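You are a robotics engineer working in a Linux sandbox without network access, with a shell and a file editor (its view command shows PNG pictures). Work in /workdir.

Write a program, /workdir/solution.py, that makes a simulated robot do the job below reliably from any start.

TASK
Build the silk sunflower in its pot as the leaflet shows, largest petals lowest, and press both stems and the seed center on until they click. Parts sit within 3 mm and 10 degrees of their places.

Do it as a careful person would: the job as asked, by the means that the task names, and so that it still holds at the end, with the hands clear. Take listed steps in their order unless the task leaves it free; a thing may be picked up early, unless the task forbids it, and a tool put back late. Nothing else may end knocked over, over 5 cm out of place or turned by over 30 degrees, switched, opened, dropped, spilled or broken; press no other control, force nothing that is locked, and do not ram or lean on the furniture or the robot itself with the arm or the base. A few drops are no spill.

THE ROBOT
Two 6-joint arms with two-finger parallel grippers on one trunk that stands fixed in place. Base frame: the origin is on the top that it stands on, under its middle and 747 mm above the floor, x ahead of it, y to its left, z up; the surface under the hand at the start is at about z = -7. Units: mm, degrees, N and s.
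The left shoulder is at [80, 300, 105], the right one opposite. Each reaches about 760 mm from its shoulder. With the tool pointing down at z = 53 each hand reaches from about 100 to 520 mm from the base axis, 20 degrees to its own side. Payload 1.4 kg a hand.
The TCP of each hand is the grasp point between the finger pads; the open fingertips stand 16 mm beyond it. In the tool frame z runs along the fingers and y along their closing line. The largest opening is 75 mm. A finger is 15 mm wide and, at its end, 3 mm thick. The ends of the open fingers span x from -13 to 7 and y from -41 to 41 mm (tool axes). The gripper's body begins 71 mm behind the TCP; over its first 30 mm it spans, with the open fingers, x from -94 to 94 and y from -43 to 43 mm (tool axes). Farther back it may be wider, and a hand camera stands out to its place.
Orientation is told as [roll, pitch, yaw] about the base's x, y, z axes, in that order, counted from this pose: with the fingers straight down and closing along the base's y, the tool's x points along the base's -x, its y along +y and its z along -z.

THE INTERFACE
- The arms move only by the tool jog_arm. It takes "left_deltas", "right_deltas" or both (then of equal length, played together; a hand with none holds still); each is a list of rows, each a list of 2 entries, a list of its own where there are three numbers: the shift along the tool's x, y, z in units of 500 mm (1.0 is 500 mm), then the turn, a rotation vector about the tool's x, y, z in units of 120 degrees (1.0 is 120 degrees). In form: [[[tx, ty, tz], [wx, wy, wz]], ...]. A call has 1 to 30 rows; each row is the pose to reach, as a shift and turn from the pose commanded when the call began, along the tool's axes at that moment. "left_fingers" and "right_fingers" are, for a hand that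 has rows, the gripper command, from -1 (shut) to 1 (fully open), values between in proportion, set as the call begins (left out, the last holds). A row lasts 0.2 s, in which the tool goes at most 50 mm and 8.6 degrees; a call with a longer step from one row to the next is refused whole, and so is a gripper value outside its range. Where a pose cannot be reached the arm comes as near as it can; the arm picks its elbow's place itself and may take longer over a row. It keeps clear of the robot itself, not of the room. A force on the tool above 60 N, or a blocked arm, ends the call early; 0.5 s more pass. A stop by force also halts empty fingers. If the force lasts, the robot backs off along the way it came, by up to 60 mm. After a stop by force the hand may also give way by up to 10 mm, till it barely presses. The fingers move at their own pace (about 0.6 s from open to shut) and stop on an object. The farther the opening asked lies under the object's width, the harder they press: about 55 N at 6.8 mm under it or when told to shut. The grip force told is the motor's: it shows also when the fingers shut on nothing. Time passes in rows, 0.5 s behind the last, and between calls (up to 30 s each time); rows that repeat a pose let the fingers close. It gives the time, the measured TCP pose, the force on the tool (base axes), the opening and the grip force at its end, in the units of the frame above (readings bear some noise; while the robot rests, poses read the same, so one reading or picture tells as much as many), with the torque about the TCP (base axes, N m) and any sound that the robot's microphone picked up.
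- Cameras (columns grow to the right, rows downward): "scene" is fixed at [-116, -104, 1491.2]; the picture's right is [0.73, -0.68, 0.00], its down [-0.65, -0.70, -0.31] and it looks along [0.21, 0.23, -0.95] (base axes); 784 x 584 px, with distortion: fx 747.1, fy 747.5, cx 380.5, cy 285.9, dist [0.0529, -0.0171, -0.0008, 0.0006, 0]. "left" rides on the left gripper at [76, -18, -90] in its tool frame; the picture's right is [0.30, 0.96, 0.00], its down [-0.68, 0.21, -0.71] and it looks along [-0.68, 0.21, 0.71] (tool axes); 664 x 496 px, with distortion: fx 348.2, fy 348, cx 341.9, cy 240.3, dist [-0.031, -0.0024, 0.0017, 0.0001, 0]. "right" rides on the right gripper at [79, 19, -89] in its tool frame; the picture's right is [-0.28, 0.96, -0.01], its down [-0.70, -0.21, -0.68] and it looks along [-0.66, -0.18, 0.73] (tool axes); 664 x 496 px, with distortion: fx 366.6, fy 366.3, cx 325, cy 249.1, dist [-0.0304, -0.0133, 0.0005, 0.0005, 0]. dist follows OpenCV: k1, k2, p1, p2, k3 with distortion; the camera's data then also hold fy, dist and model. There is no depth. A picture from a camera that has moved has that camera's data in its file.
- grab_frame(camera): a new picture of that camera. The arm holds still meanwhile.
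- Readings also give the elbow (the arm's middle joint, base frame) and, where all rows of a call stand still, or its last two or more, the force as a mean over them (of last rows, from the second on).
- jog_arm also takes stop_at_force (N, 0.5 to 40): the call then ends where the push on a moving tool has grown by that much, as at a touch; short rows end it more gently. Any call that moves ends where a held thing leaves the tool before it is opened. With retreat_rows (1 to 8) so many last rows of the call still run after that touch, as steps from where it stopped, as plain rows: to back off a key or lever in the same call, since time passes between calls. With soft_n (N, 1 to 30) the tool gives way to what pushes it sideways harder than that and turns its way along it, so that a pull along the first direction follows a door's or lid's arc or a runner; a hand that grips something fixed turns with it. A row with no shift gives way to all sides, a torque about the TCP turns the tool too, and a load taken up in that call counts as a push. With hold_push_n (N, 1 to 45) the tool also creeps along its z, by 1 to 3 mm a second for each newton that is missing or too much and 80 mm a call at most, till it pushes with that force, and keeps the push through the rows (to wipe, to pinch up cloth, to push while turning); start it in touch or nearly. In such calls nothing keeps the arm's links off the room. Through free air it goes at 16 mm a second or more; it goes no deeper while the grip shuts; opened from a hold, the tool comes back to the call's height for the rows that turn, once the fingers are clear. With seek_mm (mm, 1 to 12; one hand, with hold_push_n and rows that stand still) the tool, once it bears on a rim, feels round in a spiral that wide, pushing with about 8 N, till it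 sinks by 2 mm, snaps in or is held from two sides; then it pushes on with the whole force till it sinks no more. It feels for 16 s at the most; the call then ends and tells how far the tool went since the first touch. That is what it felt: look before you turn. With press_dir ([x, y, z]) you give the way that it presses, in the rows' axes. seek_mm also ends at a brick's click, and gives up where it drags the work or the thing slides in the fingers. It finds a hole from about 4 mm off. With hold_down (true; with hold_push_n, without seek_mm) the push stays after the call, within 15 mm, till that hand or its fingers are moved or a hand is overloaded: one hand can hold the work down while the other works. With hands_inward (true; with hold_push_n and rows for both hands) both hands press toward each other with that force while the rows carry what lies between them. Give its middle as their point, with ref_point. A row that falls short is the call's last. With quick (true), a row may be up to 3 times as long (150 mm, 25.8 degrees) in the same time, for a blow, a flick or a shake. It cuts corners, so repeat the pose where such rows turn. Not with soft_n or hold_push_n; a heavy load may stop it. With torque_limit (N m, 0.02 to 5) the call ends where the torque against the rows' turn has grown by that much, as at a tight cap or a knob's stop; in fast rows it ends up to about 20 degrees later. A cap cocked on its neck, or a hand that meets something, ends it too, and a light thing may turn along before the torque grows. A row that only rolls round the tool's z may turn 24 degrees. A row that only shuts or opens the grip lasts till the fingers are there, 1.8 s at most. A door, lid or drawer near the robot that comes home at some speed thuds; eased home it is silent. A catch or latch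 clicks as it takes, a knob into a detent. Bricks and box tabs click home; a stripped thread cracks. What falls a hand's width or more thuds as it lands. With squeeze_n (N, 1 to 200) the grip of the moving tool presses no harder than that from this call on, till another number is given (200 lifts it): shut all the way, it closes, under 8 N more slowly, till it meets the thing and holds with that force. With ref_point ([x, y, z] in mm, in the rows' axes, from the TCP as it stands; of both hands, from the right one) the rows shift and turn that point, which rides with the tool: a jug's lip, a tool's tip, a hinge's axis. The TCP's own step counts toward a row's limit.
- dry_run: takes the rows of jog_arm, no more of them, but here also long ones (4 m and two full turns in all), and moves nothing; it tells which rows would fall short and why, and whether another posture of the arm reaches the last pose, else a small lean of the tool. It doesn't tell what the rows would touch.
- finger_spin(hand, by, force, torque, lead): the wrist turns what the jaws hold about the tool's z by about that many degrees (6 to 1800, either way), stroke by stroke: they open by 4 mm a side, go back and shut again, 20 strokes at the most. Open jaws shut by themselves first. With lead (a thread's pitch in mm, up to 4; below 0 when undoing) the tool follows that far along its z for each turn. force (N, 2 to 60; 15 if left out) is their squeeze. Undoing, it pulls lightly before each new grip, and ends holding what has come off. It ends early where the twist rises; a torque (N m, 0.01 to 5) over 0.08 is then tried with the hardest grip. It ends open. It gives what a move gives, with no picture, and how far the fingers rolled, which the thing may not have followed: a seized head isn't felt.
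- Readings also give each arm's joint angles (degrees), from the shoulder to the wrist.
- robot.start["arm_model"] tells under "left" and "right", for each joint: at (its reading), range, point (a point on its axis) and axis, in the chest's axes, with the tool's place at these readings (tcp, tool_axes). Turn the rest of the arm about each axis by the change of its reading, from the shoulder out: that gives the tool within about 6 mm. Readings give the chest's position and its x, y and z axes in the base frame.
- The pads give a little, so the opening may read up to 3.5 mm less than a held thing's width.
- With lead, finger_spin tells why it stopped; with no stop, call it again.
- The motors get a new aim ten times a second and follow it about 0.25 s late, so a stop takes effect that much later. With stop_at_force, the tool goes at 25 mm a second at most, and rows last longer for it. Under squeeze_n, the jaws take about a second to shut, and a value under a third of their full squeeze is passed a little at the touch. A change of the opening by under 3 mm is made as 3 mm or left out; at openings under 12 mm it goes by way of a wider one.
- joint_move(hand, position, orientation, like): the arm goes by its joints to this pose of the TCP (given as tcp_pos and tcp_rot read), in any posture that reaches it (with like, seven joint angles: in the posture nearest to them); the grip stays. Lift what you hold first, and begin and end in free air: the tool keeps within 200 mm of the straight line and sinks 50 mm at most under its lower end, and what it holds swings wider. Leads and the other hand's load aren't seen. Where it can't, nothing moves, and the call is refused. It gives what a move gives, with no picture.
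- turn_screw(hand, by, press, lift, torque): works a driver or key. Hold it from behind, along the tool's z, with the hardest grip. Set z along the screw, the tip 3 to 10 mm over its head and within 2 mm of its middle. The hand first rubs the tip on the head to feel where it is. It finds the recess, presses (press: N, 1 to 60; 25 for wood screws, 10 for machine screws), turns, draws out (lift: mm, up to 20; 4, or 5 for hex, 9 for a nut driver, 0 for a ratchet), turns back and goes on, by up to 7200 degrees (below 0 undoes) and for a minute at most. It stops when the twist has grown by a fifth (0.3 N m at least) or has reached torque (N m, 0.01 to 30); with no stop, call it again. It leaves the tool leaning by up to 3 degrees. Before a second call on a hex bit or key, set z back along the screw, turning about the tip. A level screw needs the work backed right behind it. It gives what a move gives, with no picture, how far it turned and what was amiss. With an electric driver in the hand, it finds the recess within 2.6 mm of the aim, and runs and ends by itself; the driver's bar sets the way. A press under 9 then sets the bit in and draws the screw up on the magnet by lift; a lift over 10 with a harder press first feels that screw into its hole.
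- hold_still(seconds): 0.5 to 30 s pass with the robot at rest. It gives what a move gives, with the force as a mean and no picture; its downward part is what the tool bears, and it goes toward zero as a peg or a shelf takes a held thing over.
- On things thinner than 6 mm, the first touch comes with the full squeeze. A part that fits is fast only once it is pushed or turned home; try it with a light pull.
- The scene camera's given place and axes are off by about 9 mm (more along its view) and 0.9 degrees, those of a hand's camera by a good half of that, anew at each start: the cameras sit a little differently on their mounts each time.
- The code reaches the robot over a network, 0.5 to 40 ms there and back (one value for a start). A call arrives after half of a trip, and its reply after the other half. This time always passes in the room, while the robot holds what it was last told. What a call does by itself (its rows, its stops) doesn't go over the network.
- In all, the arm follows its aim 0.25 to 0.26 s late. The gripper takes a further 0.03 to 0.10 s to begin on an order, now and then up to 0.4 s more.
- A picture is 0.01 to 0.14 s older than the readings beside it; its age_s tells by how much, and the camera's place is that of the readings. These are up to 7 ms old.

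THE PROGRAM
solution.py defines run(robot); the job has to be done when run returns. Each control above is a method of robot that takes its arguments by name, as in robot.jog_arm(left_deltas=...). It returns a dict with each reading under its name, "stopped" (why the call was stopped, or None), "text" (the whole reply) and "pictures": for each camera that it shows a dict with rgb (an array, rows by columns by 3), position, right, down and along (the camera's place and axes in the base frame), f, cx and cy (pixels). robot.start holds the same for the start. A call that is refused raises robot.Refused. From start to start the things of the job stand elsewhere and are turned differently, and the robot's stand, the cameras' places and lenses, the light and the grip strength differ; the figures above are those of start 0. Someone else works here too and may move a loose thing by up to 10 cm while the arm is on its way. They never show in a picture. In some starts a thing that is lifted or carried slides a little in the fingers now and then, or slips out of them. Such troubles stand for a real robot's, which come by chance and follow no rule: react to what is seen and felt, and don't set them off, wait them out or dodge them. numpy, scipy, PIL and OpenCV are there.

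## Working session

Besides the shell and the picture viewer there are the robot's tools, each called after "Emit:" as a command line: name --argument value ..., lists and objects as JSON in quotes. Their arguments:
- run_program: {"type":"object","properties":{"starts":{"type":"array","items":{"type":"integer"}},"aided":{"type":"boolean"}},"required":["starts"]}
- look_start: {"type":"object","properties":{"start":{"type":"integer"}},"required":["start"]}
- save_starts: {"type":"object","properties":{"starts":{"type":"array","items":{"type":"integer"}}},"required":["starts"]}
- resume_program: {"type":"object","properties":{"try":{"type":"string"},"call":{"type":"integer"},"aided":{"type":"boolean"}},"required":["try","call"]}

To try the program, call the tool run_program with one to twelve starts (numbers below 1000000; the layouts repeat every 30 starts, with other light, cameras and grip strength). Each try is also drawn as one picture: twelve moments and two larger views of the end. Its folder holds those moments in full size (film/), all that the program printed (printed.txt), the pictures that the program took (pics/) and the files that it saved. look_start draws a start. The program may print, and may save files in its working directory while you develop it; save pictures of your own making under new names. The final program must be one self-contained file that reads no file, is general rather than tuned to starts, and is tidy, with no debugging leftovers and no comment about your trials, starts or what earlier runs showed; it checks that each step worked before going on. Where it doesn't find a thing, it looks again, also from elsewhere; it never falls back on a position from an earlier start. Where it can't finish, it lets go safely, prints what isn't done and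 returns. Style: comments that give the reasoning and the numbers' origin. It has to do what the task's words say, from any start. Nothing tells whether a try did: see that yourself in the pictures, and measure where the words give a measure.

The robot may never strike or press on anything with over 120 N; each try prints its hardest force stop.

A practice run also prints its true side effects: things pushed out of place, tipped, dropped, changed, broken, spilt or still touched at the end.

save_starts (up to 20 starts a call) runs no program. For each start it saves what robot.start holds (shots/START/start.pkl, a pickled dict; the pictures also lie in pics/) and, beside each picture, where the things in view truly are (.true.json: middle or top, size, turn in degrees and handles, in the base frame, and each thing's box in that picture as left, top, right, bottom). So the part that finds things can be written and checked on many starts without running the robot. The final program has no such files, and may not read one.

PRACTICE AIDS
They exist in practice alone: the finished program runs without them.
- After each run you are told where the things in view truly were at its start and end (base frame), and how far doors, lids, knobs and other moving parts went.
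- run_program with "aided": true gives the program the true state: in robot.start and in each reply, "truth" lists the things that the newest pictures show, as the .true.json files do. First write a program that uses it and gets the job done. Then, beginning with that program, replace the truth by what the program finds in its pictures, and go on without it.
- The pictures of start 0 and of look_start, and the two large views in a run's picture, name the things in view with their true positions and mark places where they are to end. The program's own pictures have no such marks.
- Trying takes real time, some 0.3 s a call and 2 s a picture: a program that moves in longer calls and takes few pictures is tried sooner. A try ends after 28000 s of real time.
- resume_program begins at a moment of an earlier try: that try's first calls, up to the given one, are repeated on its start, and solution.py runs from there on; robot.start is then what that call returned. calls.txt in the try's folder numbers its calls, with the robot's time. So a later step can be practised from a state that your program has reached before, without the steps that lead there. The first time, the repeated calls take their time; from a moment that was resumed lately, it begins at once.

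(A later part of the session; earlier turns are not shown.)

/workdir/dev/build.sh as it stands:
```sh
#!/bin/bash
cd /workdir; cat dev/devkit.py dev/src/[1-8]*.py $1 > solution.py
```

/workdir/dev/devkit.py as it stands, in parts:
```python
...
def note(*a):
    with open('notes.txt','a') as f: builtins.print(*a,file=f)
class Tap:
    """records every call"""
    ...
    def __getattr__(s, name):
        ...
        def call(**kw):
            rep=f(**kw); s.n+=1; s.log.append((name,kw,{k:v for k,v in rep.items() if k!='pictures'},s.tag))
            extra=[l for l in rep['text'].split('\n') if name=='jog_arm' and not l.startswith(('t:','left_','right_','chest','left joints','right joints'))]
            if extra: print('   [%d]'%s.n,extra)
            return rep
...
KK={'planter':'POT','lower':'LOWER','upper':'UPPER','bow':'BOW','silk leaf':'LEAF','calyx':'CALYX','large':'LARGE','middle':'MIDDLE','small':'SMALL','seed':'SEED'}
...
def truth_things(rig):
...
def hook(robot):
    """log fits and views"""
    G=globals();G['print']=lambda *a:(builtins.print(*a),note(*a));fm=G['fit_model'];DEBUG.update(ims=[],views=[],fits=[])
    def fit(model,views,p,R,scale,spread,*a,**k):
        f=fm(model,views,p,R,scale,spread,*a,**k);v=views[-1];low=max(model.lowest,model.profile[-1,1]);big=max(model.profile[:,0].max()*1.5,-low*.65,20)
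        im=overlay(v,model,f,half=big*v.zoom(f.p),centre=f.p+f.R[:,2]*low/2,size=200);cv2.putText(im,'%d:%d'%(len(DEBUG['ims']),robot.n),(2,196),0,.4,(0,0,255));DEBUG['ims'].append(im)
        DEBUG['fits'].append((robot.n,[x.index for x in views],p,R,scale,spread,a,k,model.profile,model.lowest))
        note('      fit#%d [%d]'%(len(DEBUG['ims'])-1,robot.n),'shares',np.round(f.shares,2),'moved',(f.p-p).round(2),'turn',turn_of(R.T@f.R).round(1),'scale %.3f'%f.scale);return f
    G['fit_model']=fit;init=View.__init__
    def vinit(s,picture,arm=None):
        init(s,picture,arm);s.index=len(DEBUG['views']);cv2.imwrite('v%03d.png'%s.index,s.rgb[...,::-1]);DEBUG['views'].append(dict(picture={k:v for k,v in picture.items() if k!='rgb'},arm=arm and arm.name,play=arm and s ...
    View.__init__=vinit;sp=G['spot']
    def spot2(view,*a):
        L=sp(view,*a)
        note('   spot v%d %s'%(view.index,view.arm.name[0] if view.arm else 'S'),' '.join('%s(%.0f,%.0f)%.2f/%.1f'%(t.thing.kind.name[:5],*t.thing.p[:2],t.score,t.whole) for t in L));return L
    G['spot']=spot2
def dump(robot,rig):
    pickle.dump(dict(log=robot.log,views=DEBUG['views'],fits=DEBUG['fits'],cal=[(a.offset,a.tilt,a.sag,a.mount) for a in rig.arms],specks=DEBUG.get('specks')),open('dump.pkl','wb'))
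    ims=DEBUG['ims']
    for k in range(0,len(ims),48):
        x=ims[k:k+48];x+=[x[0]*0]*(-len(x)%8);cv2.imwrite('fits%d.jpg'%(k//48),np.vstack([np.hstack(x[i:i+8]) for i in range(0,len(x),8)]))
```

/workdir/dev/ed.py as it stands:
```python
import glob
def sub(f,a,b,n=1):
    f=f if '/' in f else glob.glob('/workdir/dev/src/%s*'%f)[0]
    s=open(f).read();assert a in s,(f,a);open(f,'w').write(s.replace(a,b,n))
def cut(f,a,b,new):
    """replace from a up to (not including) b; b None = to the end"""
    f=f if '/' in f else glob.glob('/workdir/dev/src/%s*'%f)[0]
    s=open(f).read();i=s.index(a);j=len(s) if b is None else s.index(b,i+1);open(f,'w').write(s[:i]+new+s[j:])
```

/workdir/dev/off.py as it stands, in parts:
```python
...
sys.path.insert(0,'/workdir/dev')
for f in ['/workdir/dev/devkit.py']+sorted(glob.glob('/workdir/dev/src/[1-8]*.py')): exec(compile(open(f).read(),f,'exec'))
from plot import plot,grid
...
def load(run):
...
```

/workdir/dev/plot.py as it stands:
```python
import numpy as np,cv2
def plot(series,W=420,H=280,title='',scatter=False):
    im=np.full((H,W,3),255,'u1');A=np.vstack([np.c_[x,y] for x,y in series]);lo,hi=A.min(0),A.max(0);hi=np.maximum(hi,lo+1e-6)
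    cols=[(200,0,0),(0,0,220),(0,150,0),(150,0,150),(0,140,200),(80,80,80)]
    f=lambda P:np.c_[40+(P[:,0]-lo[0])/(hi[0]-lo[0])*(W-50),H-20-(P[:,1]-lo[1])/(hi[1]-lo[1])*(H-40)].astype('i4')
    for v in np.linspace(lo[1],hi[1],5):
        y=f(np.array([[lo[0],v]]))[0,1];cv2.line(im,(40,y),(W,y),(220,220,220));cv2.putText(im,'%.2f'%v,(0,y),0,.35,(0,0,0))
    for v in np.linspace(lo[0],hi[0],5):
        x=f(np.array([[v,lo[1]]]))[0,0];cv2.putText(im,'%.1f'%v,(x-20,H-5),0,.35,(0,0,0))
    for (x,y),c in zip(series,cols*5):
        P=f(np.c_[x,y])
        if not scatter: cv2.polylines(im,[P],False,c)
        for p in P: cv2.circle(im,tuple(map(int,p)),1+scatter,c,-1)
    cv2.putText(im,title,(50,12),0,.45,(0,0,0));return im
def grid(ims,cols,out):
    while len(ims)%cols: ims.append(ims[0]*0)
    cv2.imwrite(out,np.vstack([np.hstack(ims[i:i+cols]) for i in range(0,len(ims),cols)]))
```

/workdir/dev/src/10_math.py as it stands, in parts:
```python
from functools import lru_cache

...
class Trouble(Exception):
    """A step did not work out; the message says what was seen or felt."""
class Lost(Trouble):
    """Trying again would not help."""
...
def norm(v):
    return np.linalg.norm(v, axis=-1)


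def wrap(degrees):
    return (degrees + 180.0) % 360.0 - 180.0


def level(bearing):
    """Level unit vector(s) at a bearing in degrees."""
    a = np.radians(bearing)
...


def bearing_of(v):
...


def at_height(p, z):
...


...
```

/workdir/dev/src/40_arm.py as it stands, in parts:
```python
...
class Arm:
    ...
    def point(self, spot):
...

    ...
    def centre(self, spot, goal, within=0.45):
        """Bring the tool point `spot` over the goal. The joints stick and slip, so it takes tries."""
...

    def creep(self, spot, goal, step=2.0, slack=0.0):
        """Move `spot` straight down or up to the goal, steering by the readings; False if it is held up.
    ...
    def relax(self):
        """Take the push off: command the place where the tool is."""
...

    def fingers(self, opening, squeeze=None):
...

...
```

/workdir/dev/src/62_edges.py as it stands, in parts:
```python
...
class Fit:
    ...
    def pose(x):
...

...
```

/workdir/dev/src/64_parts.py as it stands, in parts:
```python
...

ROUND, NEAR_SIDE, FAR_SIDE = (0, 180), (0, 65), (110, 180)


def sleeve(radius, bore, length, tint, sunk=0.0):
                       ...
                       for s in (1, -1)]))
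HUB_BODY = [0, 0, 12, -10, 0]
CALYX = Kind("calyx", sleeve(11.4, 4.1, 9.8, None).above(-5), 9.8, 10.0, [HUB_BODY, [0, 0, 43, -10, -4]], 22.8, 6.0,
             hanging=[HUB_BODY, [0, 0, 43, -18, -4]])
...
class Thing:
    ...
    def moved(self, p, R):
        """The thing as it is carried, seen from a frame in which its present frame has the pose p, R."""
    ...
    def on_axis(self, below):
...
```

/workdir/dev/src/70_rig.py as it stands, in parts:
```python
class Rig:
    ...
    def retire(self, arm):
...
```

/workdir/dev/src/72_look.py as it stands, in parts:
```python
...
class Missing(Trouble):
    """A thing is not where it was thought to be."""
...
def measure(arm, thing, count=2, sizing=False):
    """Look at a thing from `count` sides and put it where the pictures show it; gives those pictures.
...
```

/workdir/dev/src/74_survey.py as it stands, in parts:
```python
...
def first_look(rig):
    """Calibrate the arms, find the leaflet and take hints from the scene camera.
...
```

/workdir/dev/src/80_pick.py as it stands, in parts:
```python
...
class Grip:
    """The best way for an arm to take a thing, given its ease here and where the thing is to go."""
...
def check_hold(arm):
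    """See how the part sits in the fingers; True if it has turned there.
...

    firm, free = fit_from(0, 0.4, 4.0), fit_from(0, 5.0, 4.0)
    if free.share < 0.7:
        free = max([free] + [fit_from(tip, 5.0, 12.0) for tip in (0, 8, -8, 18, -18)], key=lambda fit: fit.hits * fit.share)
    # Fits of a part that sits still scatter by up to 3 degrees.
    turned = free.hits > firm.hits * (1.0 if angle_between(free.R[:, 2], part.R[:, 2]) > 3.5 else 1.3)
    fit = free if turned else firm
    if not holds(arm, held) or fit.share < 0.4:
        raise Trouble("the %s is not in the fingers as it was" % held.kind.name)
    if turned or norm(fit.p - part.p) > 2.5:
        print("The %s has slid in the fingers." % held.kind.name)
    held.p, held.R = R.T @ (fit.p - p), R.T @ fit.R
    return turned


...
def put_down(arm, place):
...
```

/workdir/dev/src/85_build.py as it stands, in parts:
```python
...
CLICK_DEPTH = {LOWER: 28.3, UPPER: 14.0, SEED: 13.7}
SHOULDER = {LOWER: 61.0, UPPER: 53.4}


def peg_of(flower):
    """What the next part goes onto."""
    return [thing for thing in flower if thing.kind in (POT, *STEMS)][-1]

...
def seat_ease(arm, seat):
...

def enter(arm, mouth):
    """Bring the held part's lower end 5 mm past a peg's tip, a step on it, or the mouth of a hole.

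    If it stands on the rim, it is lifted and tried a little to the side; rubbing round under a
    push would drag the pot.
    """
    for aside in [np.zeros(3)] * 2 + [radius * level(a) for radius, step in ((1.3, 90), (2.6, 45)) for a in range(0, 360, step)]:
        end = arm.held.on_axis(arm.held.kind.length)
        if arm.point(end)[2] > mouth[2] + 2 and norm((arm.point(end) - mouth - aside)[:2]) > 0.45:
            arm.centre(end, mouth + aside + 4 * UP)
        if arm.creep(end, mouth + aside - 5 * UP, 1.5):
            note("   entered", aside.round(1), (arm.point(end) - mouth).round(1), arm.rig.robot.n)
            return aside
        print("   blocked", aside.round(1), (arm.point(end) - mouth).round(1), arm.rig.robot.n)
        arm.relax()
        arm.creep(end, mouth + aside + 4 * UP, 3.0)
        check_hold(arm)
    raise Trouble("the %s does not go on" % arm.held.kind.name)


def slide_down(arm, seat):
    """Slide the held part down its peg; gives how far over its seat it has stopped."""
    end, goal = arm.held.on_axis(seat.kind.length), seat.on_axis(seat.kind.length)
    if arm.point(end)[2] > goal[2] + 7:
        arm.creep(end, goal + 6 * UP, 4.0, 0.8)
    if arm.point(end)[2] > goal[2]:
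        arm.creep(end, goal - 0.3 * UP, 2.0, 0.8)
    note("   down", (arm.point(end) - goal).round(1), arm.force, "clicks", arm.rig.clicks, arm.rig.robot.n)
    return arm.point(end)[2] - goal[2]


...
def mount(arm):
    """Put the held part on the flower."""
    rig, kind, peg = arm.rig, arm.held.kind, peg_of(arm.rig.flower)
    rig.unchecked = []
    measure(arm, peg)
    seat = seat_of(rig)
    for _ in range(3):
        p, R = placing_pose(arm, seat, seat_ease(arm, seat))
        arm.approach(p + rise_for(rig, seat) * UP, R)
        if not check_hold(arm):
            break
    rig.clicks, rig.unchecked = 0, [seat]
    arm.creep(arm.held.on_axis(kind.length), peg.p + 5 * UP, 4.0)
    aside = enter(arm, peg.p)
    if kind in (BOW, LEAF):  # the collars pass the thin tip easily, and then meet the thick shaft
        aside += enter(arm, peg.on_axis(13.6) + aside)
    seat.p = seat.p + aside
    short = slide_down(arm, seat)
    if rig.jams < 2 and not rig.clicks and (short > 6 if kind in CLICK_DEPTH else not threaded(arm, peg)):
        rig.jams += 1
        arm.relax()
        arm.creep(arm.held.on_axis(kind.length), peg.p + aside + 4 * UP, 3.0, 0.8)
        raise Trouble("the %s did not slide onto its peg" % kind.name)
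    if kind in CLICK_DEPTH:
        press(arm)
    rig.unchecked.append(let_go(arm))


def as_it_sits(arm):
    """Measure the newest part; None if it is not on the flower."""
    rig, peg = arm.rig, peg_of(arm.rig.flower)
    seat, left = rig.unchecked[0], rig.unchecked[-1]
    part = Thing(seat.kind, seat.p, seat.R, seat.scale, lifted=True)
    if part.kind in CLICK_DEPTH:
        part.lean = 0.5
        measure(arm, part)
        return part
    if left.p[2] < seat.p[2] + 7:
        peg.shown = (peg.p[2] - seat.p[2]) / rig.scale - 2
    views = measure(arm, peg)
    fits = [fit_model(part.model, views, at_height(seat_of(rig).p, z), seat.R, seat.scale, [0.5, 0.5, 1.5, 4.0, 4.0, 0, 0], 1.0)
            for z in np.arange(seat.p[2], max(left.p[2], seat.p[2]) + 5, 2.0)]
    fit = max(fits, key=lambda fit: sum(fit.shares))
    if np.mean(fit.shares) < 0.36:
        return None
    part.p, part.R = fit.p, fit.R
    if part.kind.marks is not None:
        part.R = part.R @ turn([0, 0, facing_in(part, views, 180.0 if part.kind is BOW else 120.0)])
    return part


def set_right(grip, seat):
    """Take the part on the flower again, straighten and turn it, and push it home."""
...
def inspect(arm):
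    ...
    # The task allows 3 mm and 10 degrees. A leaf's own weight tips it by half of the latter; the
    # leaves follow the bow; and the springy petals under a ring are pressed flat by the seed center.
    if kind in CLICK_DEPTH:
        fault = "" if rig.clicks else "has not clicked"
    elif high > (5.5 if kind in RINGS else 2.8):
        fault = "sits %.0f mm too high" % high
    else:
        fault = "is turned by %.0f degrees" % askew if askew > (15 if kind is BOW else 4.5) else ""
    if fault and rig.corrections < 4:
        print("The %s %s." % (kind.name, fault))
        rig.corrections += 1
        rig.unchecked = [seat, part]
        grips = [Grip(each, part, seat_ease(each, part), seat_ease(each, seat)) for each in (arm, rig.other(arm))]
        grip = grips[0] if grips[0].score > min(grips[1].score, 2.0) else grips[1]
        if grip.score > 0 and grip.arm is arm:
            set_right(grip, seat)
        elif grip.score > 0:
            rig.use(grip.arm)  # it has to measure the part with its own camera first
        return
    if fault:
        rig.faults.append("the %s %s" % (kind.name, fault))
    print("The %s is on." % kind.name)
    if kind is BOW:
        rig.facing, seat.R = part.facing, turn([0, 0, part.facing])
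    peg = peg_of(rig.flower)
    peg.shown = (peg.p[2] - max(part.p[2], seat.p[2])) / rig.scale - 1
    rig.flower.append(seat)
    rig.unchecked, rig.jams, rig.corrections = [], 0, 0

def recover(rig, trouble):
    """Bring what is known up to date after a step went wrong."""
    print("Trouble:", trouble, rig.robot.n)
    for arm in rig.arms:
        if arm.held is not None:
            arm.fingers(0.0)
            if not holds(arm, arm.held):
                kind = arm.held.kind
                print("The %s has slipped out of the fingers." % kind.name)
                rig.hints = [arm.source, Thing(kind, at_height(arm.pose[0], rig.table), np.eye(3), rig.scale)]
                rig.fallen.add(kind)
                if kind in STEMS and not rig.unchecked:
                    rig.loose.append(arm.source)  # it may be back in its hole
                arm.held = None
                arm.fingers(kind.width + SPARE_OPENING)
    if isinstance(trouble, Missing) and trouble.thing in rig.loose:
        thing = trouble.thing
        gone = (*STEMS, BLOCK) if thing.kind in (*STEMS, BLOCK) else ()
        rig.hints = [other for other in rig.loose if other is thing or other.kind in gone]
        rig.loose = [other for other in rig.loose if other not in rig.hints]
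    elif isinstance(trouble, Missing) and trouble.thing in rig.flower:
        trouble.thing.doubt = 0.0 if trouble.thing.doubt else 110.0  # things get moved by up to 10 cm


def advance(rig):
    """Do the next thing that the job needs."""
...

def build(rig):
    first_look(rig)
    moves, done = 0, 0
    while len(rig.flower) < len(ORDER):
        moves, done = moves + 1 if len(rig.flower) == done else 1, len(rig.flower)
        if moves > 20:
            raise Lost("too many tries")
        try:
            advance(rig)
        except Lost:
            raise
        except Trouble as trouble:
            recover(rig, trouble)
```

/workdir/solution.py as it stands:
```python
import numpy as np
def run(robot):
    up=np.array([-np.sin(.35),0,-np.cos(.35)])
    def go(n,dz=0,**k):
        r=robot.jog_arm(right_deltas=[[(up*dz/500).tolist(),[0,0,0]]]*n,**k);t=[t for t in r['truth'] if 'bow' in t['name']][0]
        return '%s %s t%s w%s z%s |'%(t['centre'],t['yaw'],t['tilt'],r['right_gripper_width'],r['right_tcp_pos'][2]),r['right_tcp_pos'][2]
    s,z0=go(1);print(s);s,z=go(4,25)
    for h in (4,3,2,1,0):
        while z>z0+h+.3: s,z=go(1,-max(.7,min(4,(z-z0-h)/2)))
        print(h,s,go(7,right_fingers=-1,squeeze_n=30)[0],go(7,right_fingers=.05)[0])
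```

```bash
cd /workdir/dev && python3 - <<'E'
from ed import *
sub('64','HUB_BODY = [0, 0, 12, -10, 0]\n','')
sub('64','ROUND, NEAR_SIDE, FAR_SIDE = (0, 180), (0, 65), (110, 180)\n','ROUND, NEAR_SIDE, FAR_SIDE = (0, 180), (0, 65), (110, 180)\nHUB_BODY = [0, 0, 12, -10, 0]\n')
cut('85','def enter','def slide_down','''def enter(arm, mouth, asides):
    """Bring the held part's lower end 5 mm past a peg's tip, a step on it, or the mouth of a hole.

    If it stands on the rim, it is lifted and tried a little to the side; rubbing round under a
    push would drag the pot. Gives the point at which it went in.
    """
    for ahead, across in asides:
        end, closing = arm.held.on_axis(arm.held.kind.length), bearing_of(arm.pose[1][:, 1])
        aim = mouth + ahead * level(closing - 90) + across * level(closing)
        if arm.point(end)[2] > mouth[2] + 2 and norm((arm.point(end) - aim)[:2]) > 0.45:
            arm.centre(end, aim + 4 * UP)
        if arm.creep(end, aim - 5 * UP, 1.5):
            note("   entered", (ahead, across), (arm.point(end) - mouth).round(1), arm.rig.robot.n)
            return aim
        print("   blocked", (ahead, across), (arm.point(end) - mouth).round(1), arm.rig.robot.n)
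        arm.relax()
        arm.creep(end, aim + 4 * UP, 3.0)
        if check_hold(arm):
            break
    raise Trouble("the %s does not go on" % arm.held.kind.name)


''')
sub('85','''SHOULDER = {LOWER: 61.0, UPPER: 53.4}
''','''SHOULDER = {LOWER: 61.0, UPPER: 53.4}
# The chamfers catch 1.5 mm. The hand's camera is least sure along its line of sight, so the
# tries (mm ahead and across) reach farthest that way.
ASIDES = [(0, 0), (1.5, 0), (-1.5, 0), (0, 1.5), (0, -1.5), (3, 0), (-3, 0),
          (2, 2), (-2, -2), (2, -2), (-2, 2), (4.5, 0), (-4.5, 0), (0, 3), (0, -3)]
''')
cut('85','    rig.clicks, rig.unchecked = 0, [seat]','    short = ','''    rig.clicks, rig.unchecked = 0, [seat, seat.moved(peg.p - seat.on_axis(kind.length), np.eye(3))]
    arm.creep(arm.held.on_axis(kind.length), peg.p + 5 * UP, 4.0)
    entry = enter(arm, peg.p, ASIDES)
    if kind in (BOW, LEAF):  # the collars pass the thin tip easily, and then meet the thick shaft
        entry = enter(arm, entry + peg.on_axis(13.6) - peg.p, ASIDES[:7])
    seat.p = seat.p + at_height(entry - peg.p, 0.0)
''')
sub('85','peg.p + aside + 4 * UP, 3.0, 0.8)','at_height(entry, peg.p[2] + 4), 3.0, 0.8)')
sub('85','''        part.lean = 0.5
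        measure(arm, part)
        return part
''','''        for part.p in (seat.p, left.p):
            with suppress(Missing):
                measure(arm, part)
                return part
        return seat if rig.clicks else None
''')
sub('10','from functools','from contextlib import suppress\nfrom functools')
cut('85','    if fault and rig.corrections < 4','    if fault:\n','''    if fault and rig.corrections < 4:
        print("The %s %s." % (kind.name, fault))
        rig.corrections += 1
        rig.unchecked = [seat, part]
        own, other = (Grip(each, part, seat_ease(each, part), seat_ease(each, seat)) for each in (arm, rig.other(arm)))
        if own.score > np.clip(other.score, 0.0, 2.0):
            set_right(own, seat)
            return
        if other.score > 0:
            rig.use(other.arm)  # it has to measure the part with its own camera first
            return
''')
sub('85','''    if fault:
        rig.faults''','''    if fault and (kind is not BOW or high > 2.8):
        rig.faults''')
sub('80','''        raise Trouble("the %s is not in the fingers as it was" % held.kind.name)''','''        raise Missing(held)''')
sub('85','''                arm.fingers(kind.width + SPARE_OPENING)
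''','''                arm.fingers(kind.width + SPARE_OPENING)
            elif isinstance(trouble, Missing) and trouble.thing is arm.held:
                rig.unchecked = []
                put_down(arm, arm.source)
''')
cut('85','def build(rig)',None,'''def build(rig):
    first_look(rig)
    for done in range(1, len(ORDER)):
        trouble = None
        for _ in range(20):
            try:
                if trouble is not None:
                    recover(rig, trouble)
                trouble = None
                advance(rig)
            except Lost:
                raise
            except Trouble as new:
                trouble = new
            if len(rig.flower) > done:
                break
        else:
            raise Lost("the %s cannot be put on" % ORDER[done].name)


def finish(rig):
    """Set down what is still held, and draw both hands back."""
    for arm in sorted(rig.arms, key=lambda arm: arm is not rig.working):
        for _ in range(3):
            with suppress(Trouble):
                if arm.held is not None:
                    put_down(rig.use(arm), arm.source)
        for _ in range(3):
            with suppress(Trouble):
                rig.retire(arm)


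def run(robot):
    rig = Rig(robot)
    try:
        build(rig)
    except Trouble as trouble:
        print("Giving up: %s." % trouble)
    finish(rig)
    undone = rig.faults + ["the %s is not on" % kind.name for kind in ORDER[max(len(rig.flower), 1):]]
    print("Not done: %s." % "; ".join(undone) if undone else "The sunflower is built; all three clicks were heard.")
''')
E
cat > e9.py <<'E'


_run,_Rig,_advance,_first=run,Rig,advance,first_look
RESUME=None
def run(robot):
    np.set_printoptions(suppress=True,precision=2,linewidth=200)
    robot=Tap(robot);hook(robot);G=globals();snaps={}
    if RESUME:
        rig=thaw(pickle.load(open('/workdir/runs/%s/snaps.pkl'%RESUME[0],'rb'))[RESUME[1]],robot);robot.n=RESUME[1];robot.log+=[('x',{},{},'')]*robot.n;G['first_look']=lambda rig:None
        robot.log[0]=pickle.load(open('/workdir/runs/%s/dump.pkl'%RESUME[0],'rb'))['log'][0]
    else: rig=_Rig(robot)
    def adv(rig):
        if len(rig.flower)<len(ORDER): snaps[robot.n]=freeze(rig);note('@%d'%robot.n);_advance(rig)
    G['Rig']=lambda robot:rig;G['advance']=adv
    try: _run(robot);verdict(robot)
    except Exception: traceback.print_exc(limit=-3)
    finally: dump(robot,rig);pickle.dump(snaps,open('snaps.pkl','wb'))
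E
cat >> devkit.py <<'E'
import io
def _named():
    return {n:v for n,v in globals().items() if isinstance(v,(Kind,type)) or callable(v) and getattr(v,'__globals__',None) is globals()}
def freeze(rig):
    ids={id(v):n for n,v in _named().items() if n not in('Rig','_Rig')};ids[id(rig.robot)]='@robot';ids[id(rig)]='@rig';f=io.BytesIO()
    class P(pickle.Pickler):
        def persistent_id(s,o): return ids.get(id(o))
    P(f).dump(rig.__dict__);return f.getvalue()
def thaw(data,robot):
    C=globals().get('_Rig',Rig);rig=C.__new__(C);N=dict(_named(),**{'@robot':robot,'@rig':rig})
    class U(pickle.Unpickler):
        def persistent_load(s,n): return N[n]
    rig.__dict__=U(io.BytesIO(data)).load();return rig
def verdict(robot):
    """compact summary of the true end state (aided only)"""
    if 'truth' not in robot.start: return
    T=robot.grab_frame(camera='scene')['truth'];pot=[t for t in T if 'planter' in t['name']][0];s=pot['size'][0]/100;c=np.array(pot['centre']);bow=[t['yaw'] for t in T if 'bow' in t['name']]+[0]
    builtins.print('TRUE',' '.join('%s %.0f/%.0f/%s%s'%([v for n,v in KK.items() if n in t['name']][0][:3],(t['centre'][2]-c[2])/s,norm((t['centre']-c)[:2]),t['tilt'],'/%.0f'%wrap(t['yaw']-bow[0]) if 'silk' in t['name'] else '') for t in T if any(n in t['name'] for n in KK) and t is not pot),'cpu %.0f'%time.process_time())
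E
python3 - <<'E'
s=open('/workdir/dev/devkit.py').read()
s=s.replace("G['print']=lambda *a:(builtins.print(*a),note(*a))","G['print']=lambda *a:(str(a[0]).endswith(' is on.') or builtins.print(*a),note(*a))")
s=s.replace("if extra: print('   [%d]'%s.n,extra)","if extra: (note if extra==['heard: snap'] else print)('   [%d]'%s.n,extra)")
open('/workdir/dev/devkit.py','w').write(s)
E
cd ..; dev/build.sh dev/e9.py; cat > /tmp/a.py <<'E'
exec(open('/workdir/dev/off.py').read())
rig,V,d=load('runs/021_start24');truth_things(rig);r2=thaw(freeze(rig),rig.robot);print(len(freeze(rig)),r2.loose[0].kind is rig.loose[0].kind,r2.arms[0].rig is r2)
E
python3 /tmp/a.py; python3 -m pyflakes solution.py 2>&1 | head
```

```text
8903 True True
python3.13: No module named pyflakes
```

Emit:
run_program --starts '[2,3,24,4,10,11]' --aided true

```text
start 2: the program ran to its end; ended at 1308 s after 740 calls; force stops 0; side effects: none; picture: runs/025_start2/film.png
truly, at the start (base frame, mm): weighted cream planter middle [228.0, 43.0, 25.0], turned -175.0 degrees; red bow collar middle [251.0, -258.0, -2.0], turned 46.0 degrees; silk leaf middle [358.0, -356.0, -2.0], turned -13.0 degrees; silk leaf middle [403.0, -158.0, -2.0], turned -79.0 degrees; green calyx middle [600.0, 417.0, -5.0], turned -99.0 degrees; large petal ring middle [354.0, 253.0, -4.0], turned -85.0 degrees; middle petal ring middle [36.0, 129.0, -3.0], turned -54.0 degrees; small petal ring middle [263.0, 425.0, -4.0], turned 97.0 degrees; long lower stem middle [364.0, 48.0, 45.0], turned -121.0 degrees; thick upper stem middle [428.0, 24.0, 43.0], turned -17.0 degrees; brown seed center middle [98.0, -55.0, 1.0], turned -100.0 degrees; leaflet middle [561.0, -238.0, 113.0], turned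 -81.0 degrees; stem block middle [396.0, 36.0, 8.0], turned -110.0 degrees
truly, at the end (base frame, mm): weighted cream planter middle [228.0, 43.0, 25.0], turned -175.0 degrees; red bow collar middle [232.0, 59.0, 73.0], turned 166.0 degrees; silk leaf middle [268.0, 30.0, 103.0], turned -17.0 degrees; silk leaf middle [187.0, 47.0, 89.0], turned 175.0 degrees; green calyx middle [100.0, -112.0, 5.0], turned -39.0 degrees; large petal ring middle [354.0, 253.0, -4.0], turned -85.0 degrees; middle petal ring middle [36.0, 129.0, -3.0], turned -54.0 degrees; small petal ring middle [263.0, 425.0, -4.0], turned 97.0 degrees; long lower stem middle [228.0, 43.0, 79.0], turned -140.0 degrees; thick upper stem middle [228.0, 43.0, 160.0], turned -33.0 degrees; brown seed center middle [98.0, -55.0, 1.0], turned -101.0 degrees
The calyx has slid in the fingers.
   [581] ['heard: thud', 'stopped in row 4 (left hand): the held thing left the tool; the commanded pose is now the measured one']
Trouble: the left arm fell short (stopped in row 4 (left hand): the held thing left the tool; the commanded pose is now the measured one) 581
The calyx has slipped out of the fingers.
Trouble: the calyx is not where it was 620
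Trouble: the calyx is not where it was 626
Trouble: the calyx is not where it was 632
Trouble: the calyx is not where it was 638
Trouble: the calyx is not where it was 646
Trouble: the calyx is not where it was 655
Trouble: the calyx is not where it was 662
Trouble: the calyx is not where it was 669
   [676] ["left hand out of reach, approached as far as the arm can: row 23 (row 23: the arm would meet the robot's body; short by 12.0 mm and 2.0 degrees)"]
Trouble: the left arm fell short (out of reach) 676
Trouble: the calyx is not where it was 684
Trouble: the calyx is not where it was 692
Trouble: the calyx is not where it was 698
Trouble: the calyx is not where it was 704
Trouble: the calyx is not where it was 710
Trouble: the calyx is not where it was 716
Trouble: the calyx is not where it was 724
Trouble: the calyx is not where it was 732
Giving up: the calyx cannot be put on.
Not done: the calyx is not on; the large petal ring is not on; the middle petal ring is not on; the small petal ring is not on; the seed center is not on.
TRUE BOW 47/16/0 LEA 76/42/3/177 LEA 62/41/0/9 CAL -19/201/11 LAR -28/245/0 MID -27/210/0 SMA -28/384/0 LOW 52/0/0 UPP 131/0/0 SEE -23/163/0 cpu 144

start 3: the program ran to its end; ended at 1077 s after 622 calls; force stops 0; side effects: none; picture: runs/025_start3/film.png
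truly, at the start (base frame, mm): weighted cream planter middle [201.0, -193.0, 26.0], turned -14.0 degrees; red bow collar middle [415.0, -194.0, 1.0], turned 114.0 degrees; silk leaf middle [401.0, -2.0, 1.0], turned -120.0 degrees; silk leaf middle [171.0, -494.0, 1.0], turned 30.0 degrees; green calyx middle [266.0, -63.0, -3.0], turned -80.0 degrees; large petal ring middle [288.0, 146.0, -2.0], turned -63.0 degrees; middle petal ring middle [473.0, 438.0, -1.0], turned 175.0 degrees; small petal ring middle [158.0, 452.0, -2.0], turned -148.0 degrees; long lower stem middle [382.0, -102.0, 46.0], turned 100.0 degrees; thick upper stem middle [447.0, -104.0, 43.0], turned 40.0 degrees; brown seed center middle [308.0, -209.0, 3.0], turned 56.0 degrees; stem block middle [415.0, -103.0, 10.0], turned -92.0 degrees; leaflet middle [616.0, -186.0, 129.0], turned -85.0 degrees
truly, at the end (base frame, mm): weighted cream planter middle [203.0, -194.0, 26.0], turned -14.0 degrees; red bow collar middle [204.0, -178.0, 72.0], turned 177.0 degrees; silk leaf middle [164.0, -198.0, 85.0], turned -174.0 degrees; silk leaf middle [243.0, -195.0, 100.0], turned -2.0 degrees; green calyx middle [266.0, -63.0, -3.0], turned -80.0 degrees; large petal ring middle [288.0, 146.0, -2.0], turned -63.0 degrees; middle petal ring middle [473.0, 438.0, -1.0], turned 175.0 degrees; small petal ring middle [158.0, 452.0, -2.0], turned -148.0 degrees; long lower stem middle [203.0, -194.0, 78.0], turned 70.0 degrees; thick upper stem middle [447.0, -104.0, 43.0], turned 40.0 degrees; brown seed center middle [185.0, -18.0, 3.0], turned 97.0 degrees
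Setting the seed center down elsewhere, for a better grip.
Trouble: the leaf is not where it was 296
Trouble: the leaf is not where it was 309
Trouble: the leaf is not on the flower 480
Giving up: not found: leaf.
Not done: the leaf is not on; the upper stem is not on; the calyx is not on; the large petal ring is not on; the middle petal ring is not on; the small petal ring is not on; the seed center is not on.
TRUE BOW 47/16/0 LEA 60/39/3/9 LEA 76/40/6/-179 CAL -30/145/0 LAR -29/350/0 MID -28/687/0 SMA -29/648/0 LOW 53/0/0 UPP 17/260/0 SEE -23/177/0 cpu 147

start 24: the program ran to its end; ended at 1256 s after 883 calls; force stops 0; side effects: none; picture: runs/025_start24/film.png
truly, at the start (base frame, mm): weighted cream planter middle [263.0, -206.0, 26.0], turned 26.0 degrees; red bow collar middle [187.0, -576.0, 0.0], turned -45.0 degrees; silk leaf middle [283.0, -429.0, 0.0], turned -25.0 degrees; silk leaf middle [434.0, -478.0, 0.0], turned -98.0 degrees; green calyx middle [492.0, -87.0, -4.0], turned 72.0 degrees; large petal ring middle [325.0, 8.0, -3.0], turned -100.0 degrees; middle petal ring middle [573.0, 84.0, -2.0], turned -95.0 degrees; small petal ring middle [64.0, -132.0, -3.0], turned 38.0 degrees; long lower stem middle [306.0, -308.0, 47.0], turned 26.0 degrees; thick upper stem middle [375.0, -308.0, 45.0], turned 127.0 degrees; brown seed center middle [366.0, -658.0, 2.0], turned -9.0 degrees; stem block middle [340.0, -308.0, 10.0], turned -90.0 degrees
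truly, at the end (base frame, mm): weighted cream planter middle [272.0, -201.0, 26.0], turned 25.0 degrees; red bow collar middle [266.0, -216.0, 75.0], turned -23.0 degrees; silk leaf middle [313.0, -209.0, 91.0], turned -11.0 degrees; silk leaf middle [233.0, -185.0, 104.0], turned 158.0 degrees; green calyx middle [271.0, -201.0, 154.0], turned 59.0 degrees; large petal ring middle [272.0, -201.0, 152.0], turned -115.0 degrees; middle petal ring middle [272.0, -201.0, 167.0], turned -114.0 degrees; small petal ring middle [64.0, -132.0, -3.0], turned 38.0 degrees; long lower stem middle [272.0, -201.0, 81.0], turned 55.0 degrees; thick upper stem middle [272.0, -201.0, 163.0], turned 158.0 degrees; brown seed center middle [366.0, -658.0, 2.0], turned -9.0 degrees; stem block middle [340.0, -308.0, 10.0], turned -90.0 degrees
d meet the robot's body; short by 10.0 mm and 0.0 degrees)", 'stops so far: 2']
Trouble: the right arm fell short (out of reach) 844
   [845] ['stops so far: 2']
   [846] ['stops so far: 2']
   [848] ["right hand out of reach, approached as far as the arm can: row 2 (row 2: the arm would meet the robot's body; short by 11.0 mm and 2.0 degrees)", 'stops so far: 2']
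Trouble: the right arm fell short (out of reach) 848
   [849] ['stops so far: 2']
   [851] ['stops so far: 2']
   [853] ['stops so far: 2']
   [855] ["right hand out of reach, approached as far as the arm can: row 2 (row 2: the arm would meet the robot's body; short by 9.0 mm and 0.0 degrees)", 'stops so far: 2']
Trouble: the right arm fell short (out of reach) 855
   [856] ['stops so far: 2']
   [858] ['stops so far: 2']
   [860] ['stops so far: 2']
   [861] ['stops so far: 2']
   [863] ["right hand out of reach, approached as far as the arm can: row 2 (row 2: the arm would meet the robot's body; short by 4.0 mm and 0.0 degrees)", 'stops so far: 2']
Trouble: the right arm fell short (out of reach) 863
   [864] ['stops so far: 2']
   [865] ["right hand out of reach, approached as far as the arm can: row 7 (row 7: the arm would meet the robot's body; short by 7.0 mm and 2.0 degrees)", 'stops so far: 3', "stopped in row 8 (right hand): the arm was blocked (arm near the robot's body); the commanded pose is now the measured one"]
Trouble: the right arm fell short (stopped in row 8 (right hand): the arm was blocked (arm near the robot's body); the commanded pose is now the measured one) 865
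   [866] ['stops so far: 3']
   [868] ['stops so far: 3']
   [870] ['stops so far: 3']
   [872] ["right hand out of reach, approached as far as the arm can: row 3 (row 3: the arm would meet the robot's body; short by 8.0 mm and 0.0 degrees)", 'stops so far: 3']
Trouble: the right arm fell short (out of reach) 872
   [873] ['stops so far: 3']
   [874] ['stops so far: 3']
   [876] ['stops so far: 3']
   [878] ['stops so far: 3']
   [880] ["right hand out of reach, approached as far as the arm can: row 3 (row 3: the arm would meet the robot's body; short by 10.0 mm and 0.0 degrees)", 'stops so far: 3']
Giving up: the small petal ring cannot be put on.
   [881] ['stops so far: 3']
   [882] ['stops so far: 3']
Not done: the small petal ring is not on; the seed center is not on.
TRUE BOW 47/16/0 LEA 62/42/0/12 LEA 75/42/4/-179 CAL 123/1/0 LAR 121/0/0 MID 136/0/2 SMA -28/219/0 LOW 53/0/0 UPP 132/0/0 SEE -23/467/0 cpu 105

start 4: the program ran to its end; ended at 1214 s after 927 calls; force stops 0; side effects: none; picture: runs/025_start4/film.png
truly, at the start (base frame, mm): weighted cream planter middle [179.0, -5.0, 33.0], turned 67.0 degrees; red bow collar middle [306.0, -353.0, 7.0], turned -126.0 degrees; silk leaf middle [154.0, -192.0, 7.0], turned 83.0 degrees; silk leaf middle [426.0, -231.0, 7.0], turned -51.0 degrees; green calyx middle [571.0, 232.0, 3.0], turned 56.0 degrees; large petal ring middle [249.0, 163.0, 4.0], turned -58.0 degrees; middle petal ring middle [452.0, 570.0, 5.0], turned -114.0 degrees; small petal ring middle [514.0, 353.0, 4.0], turned -95.0 degrees; long lower stem middle [388.0, -105.0, 54.0], turned -93.0 degrees; thick upper stem middle [440.0, -61.0, 51.0], turned -24.0 degrees; brown seed center middle [471.0, -322.0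, 9.0], turned 29.0 degrees; stem block middle [414.0, -83.0, 17.0], turned -49.0 degrees; leaflet middle [630.0, -145.0, 133.0], turned -82.0 degrees
truly, at the end (base frame, mm): weighted cream planter middle [186.0, -19.0, 33.0], turned 66.0 degrees; silk leaf middle [155.0, 8.0, 111.0], turned 139.0 degrees; large petal ring middle [186.0, -19.0, 159.0], turned -107.0 degrees; middle petal ring middle [186.0, -20.0, 173.0], turned 146.0 degrees; small petal ring middle [186.0, -20.0, 193.0], turned -177.0 degrees; thick upper stem middle [186.0, -19.0, 168.0], turned 17.0 degrees; brown seed center middle [186.0, -19.0, 211.0], turned 99.0 degrees
The leaf has slid in the fingers.
The leaf has slid in the fingers.
The leaf has slid in the fingers.
The leaf has slid in the fingers.
The leaf sits 3 mm too high.
The calyx has slid in the fingers.
The sunflower is built; all three clicks were heard.
TRUE BOW 48/17/0 LEA 76/41/4/178 LEA 62/41/0/10 LAR 122/0/0 MID 136/1/0 SMA 155/1/0 LOW 53/0/0 UPP 131/0/0 SEE 173/0/0 cpu 80

start 10: the program ran to its end; ended at 1110 s after 891 calls; force stops 0; side effects: none; picture: runs/025_start10/film.png
truly, at the start (base frame, mm): weighted cream planter middle [316.0, 76.0, 27.0], turned 107.0 degrees; red bow collar middle [410.0, -302.0, 2.0], turned -4.0 degrees; silk leaf middle [269.0, -185.0, 2.0], turned -88.0 degrees; silk leaf middle [386.0, -163.0, 2.0], turned -93.0 degrees; green calyx middle [208.0, -63.0, -2.0], turned 79.0 degrees; large petal ring middle [241.0, 285.0, 0.0], turned -89.0 degrees; middle petal ring middle [473.0, 305.0, 0.0], turned 28.0 degrees; small petal ring middle [436.0, 166.0, -1.0], turned -11.0 degrees; long lower stem middle [325.0, -20.0, 46.0], turned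 94.0 degrees; thick upper stem middle [390.0, -15.0, 44.0], turned 18.0 degrees; brown seed center middle [232.0, -349.0, 4.0], turned 71.0 degrees; leaflet middle [609.0, -130.0, 136.0], turned -89.0 degrees; stem block middle [358.0, -18.0, 11.0], turned -86.0 degrees
truly, at the end (base frame, mm): weighted cream planter middle [321.0, 71.0, 27.0], turned 107.0 degrees; silk leaf middle [359.0, 65.0, 87.0], turned -11.0 degrees; silk leaf middle [285.0, 86.0, 100.0], turned 158.0 degrees; large petal ring middle [322.0, 71.0, 145.0], turned -156.0 degrees; middle petal ring middle [322.0, 71.0, 158.0], turned -11.0 degrees; small petal ring middle [321.0, 71.0, 177.0], turned -31.0 degrees; thick upper stem middle [321.0, 71.0, 154.0], turned -9.0 degrees; brown seed center middle [321.0, 71.0, 194.0], turned -180.0 degrees; stem block middle [360.0, -16.0, 11.0], turned -87.0 degrees
The bow has slid in the fingers.
The upper stem has slid in the fingers.
Trouble: the upper stem did not slide onto its peg 487
The small petal ring has slid in the fingers.
The sunflower is built; all three clicks were heard.
TRUE BOW 46/15/0 LEA 62/38/0/9 LEA 75/39/4/178 LAR 122/1/0 MID 135/1/1 SMA 155/0/1 UPP 131/0/0 SEE 172/0/1 cpu 75

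start 11: the program ran to its end; ended at 1235 s after 950 calls; force stops 0; side effects: none; picture: runs/025_start11/film.png
truly, at the start (base frame, mm): weighted cream planter middle [298.0, -79.0, 24.0], turned -81.0 degrees; red bow collar middle [231.0, -526.0, -1.0], turned -173.0 degrees; silk leaf middle [220.0, -367.0, -1.0], turned -132.0 degrees; silk leaf middle [156.0, -105.0, -1.0], turned -91.0 degrees; green calyx middle [535.0, 148.0, -5.0], turned 86.0 degrees; large petal ring middle [334.0, 74.0, -3.0], turned -112.0 degrees; middle petal ring middle [373.0, 256.0, -3.0], turned 144.0 degrees; small petal ring middle [132.0, 92.0, -4.0], turned -104.0 degrees; long lower stem middle [325.0, -255.0, 43.0], turned -131.0 degrees; thick upper stem middle [380.0, -220.0, 41.0], turned -9.0 degrees; brown seed center middle [379.0, -475.0, 1.0], turned 108.0 degrees; stem block middle [352.0, -237.0, 8.0], turned -57.0 degrees; leaflet middle [555.0, -238.0, 120.0], turned -95.0 degrees
truly, at the end (base frame, mm): weighted cream planter middle [298.0, -79.0, 24.0], turned -81.0 degrees; silk leaf middle [260.0, -70.0, 97.0], turned 166.0 degrees; silk leaf middle [336.0, -84.0, 84.0], turned -8.0 degrees; large petal ring middle [294.0, -80.0, 142.0], turned -120.0 degrees; middle petal ring middle [297.0, -78.0, 155.0], turned 93.0 degrees; small petal ring middle [297.0, -80.0, 175.0], turned -152.0 degrees; thick upper stem middle [298.0, -79.0, 151.0], turned 22.0 degrees; brown seed center middle [298.0, -79.0, 191.0], turned 179.0 degrees; stem block middle [352.0, -238.0, 8.0], turned -57.0 degrees
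Trouble: the calyx did not slide onto its peg 596
   blocked (0, 0) [-0.1 -0.2 -1.5] 617
The small petal ring has slid in the fingers.
The sunflower is built; all three clicks were heard.
TRUE LEA 75/39/4/166 LEA 62/38/0/-8 LAR 122/4/0 MID 135/1/1 SMA 156/1/0 UPP 131/0/0 SEE 172/0/0 cpu 82
```

```bash
cd /workdir && tar czf bak/src_$(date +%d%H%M).tgz dev && wc dev/src/*.py && ls runs | tail -20 && df -h . | tail -1
```

```text
    69    199   1679 dev/src/10_math.py
    91    662   4499 dev/src/20_kin.py
   148    923   6720 dev/src/30_room.py
   211   1271  10439 dev/src/40_arm.py
    93    548   4256 dev/src/50_view.py
   131    903   7571 dev/src/60_calib.py
   191   1427  10352 dev/src/62_edges.py
   127   1111   7618 dev/src/64_parts.py
   115    871   6619 dev/src/66_spot.py
    74    461   3376 dev/src/70_rig.py
   122    902   6679 dev/src/72_look.py
   213   1353  10573 dev/src/74_survey.py
   222   1317   9962 dev/src/80_pick.py
   333   1854  14626 dev/src/85_build.py
  2140  13802 104969 total
019_start26
019_start28
019_start3
019_start6
019_start8
020_start24
020_start28
021_start2
021_start24
021_start28
021_start3
022_start24
023_start24
024_start24
025_start10
025_start11
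025_start2
025_start24
025_start3
025_start4
/dev/vda        252G  4.0G   78G   5% /
```

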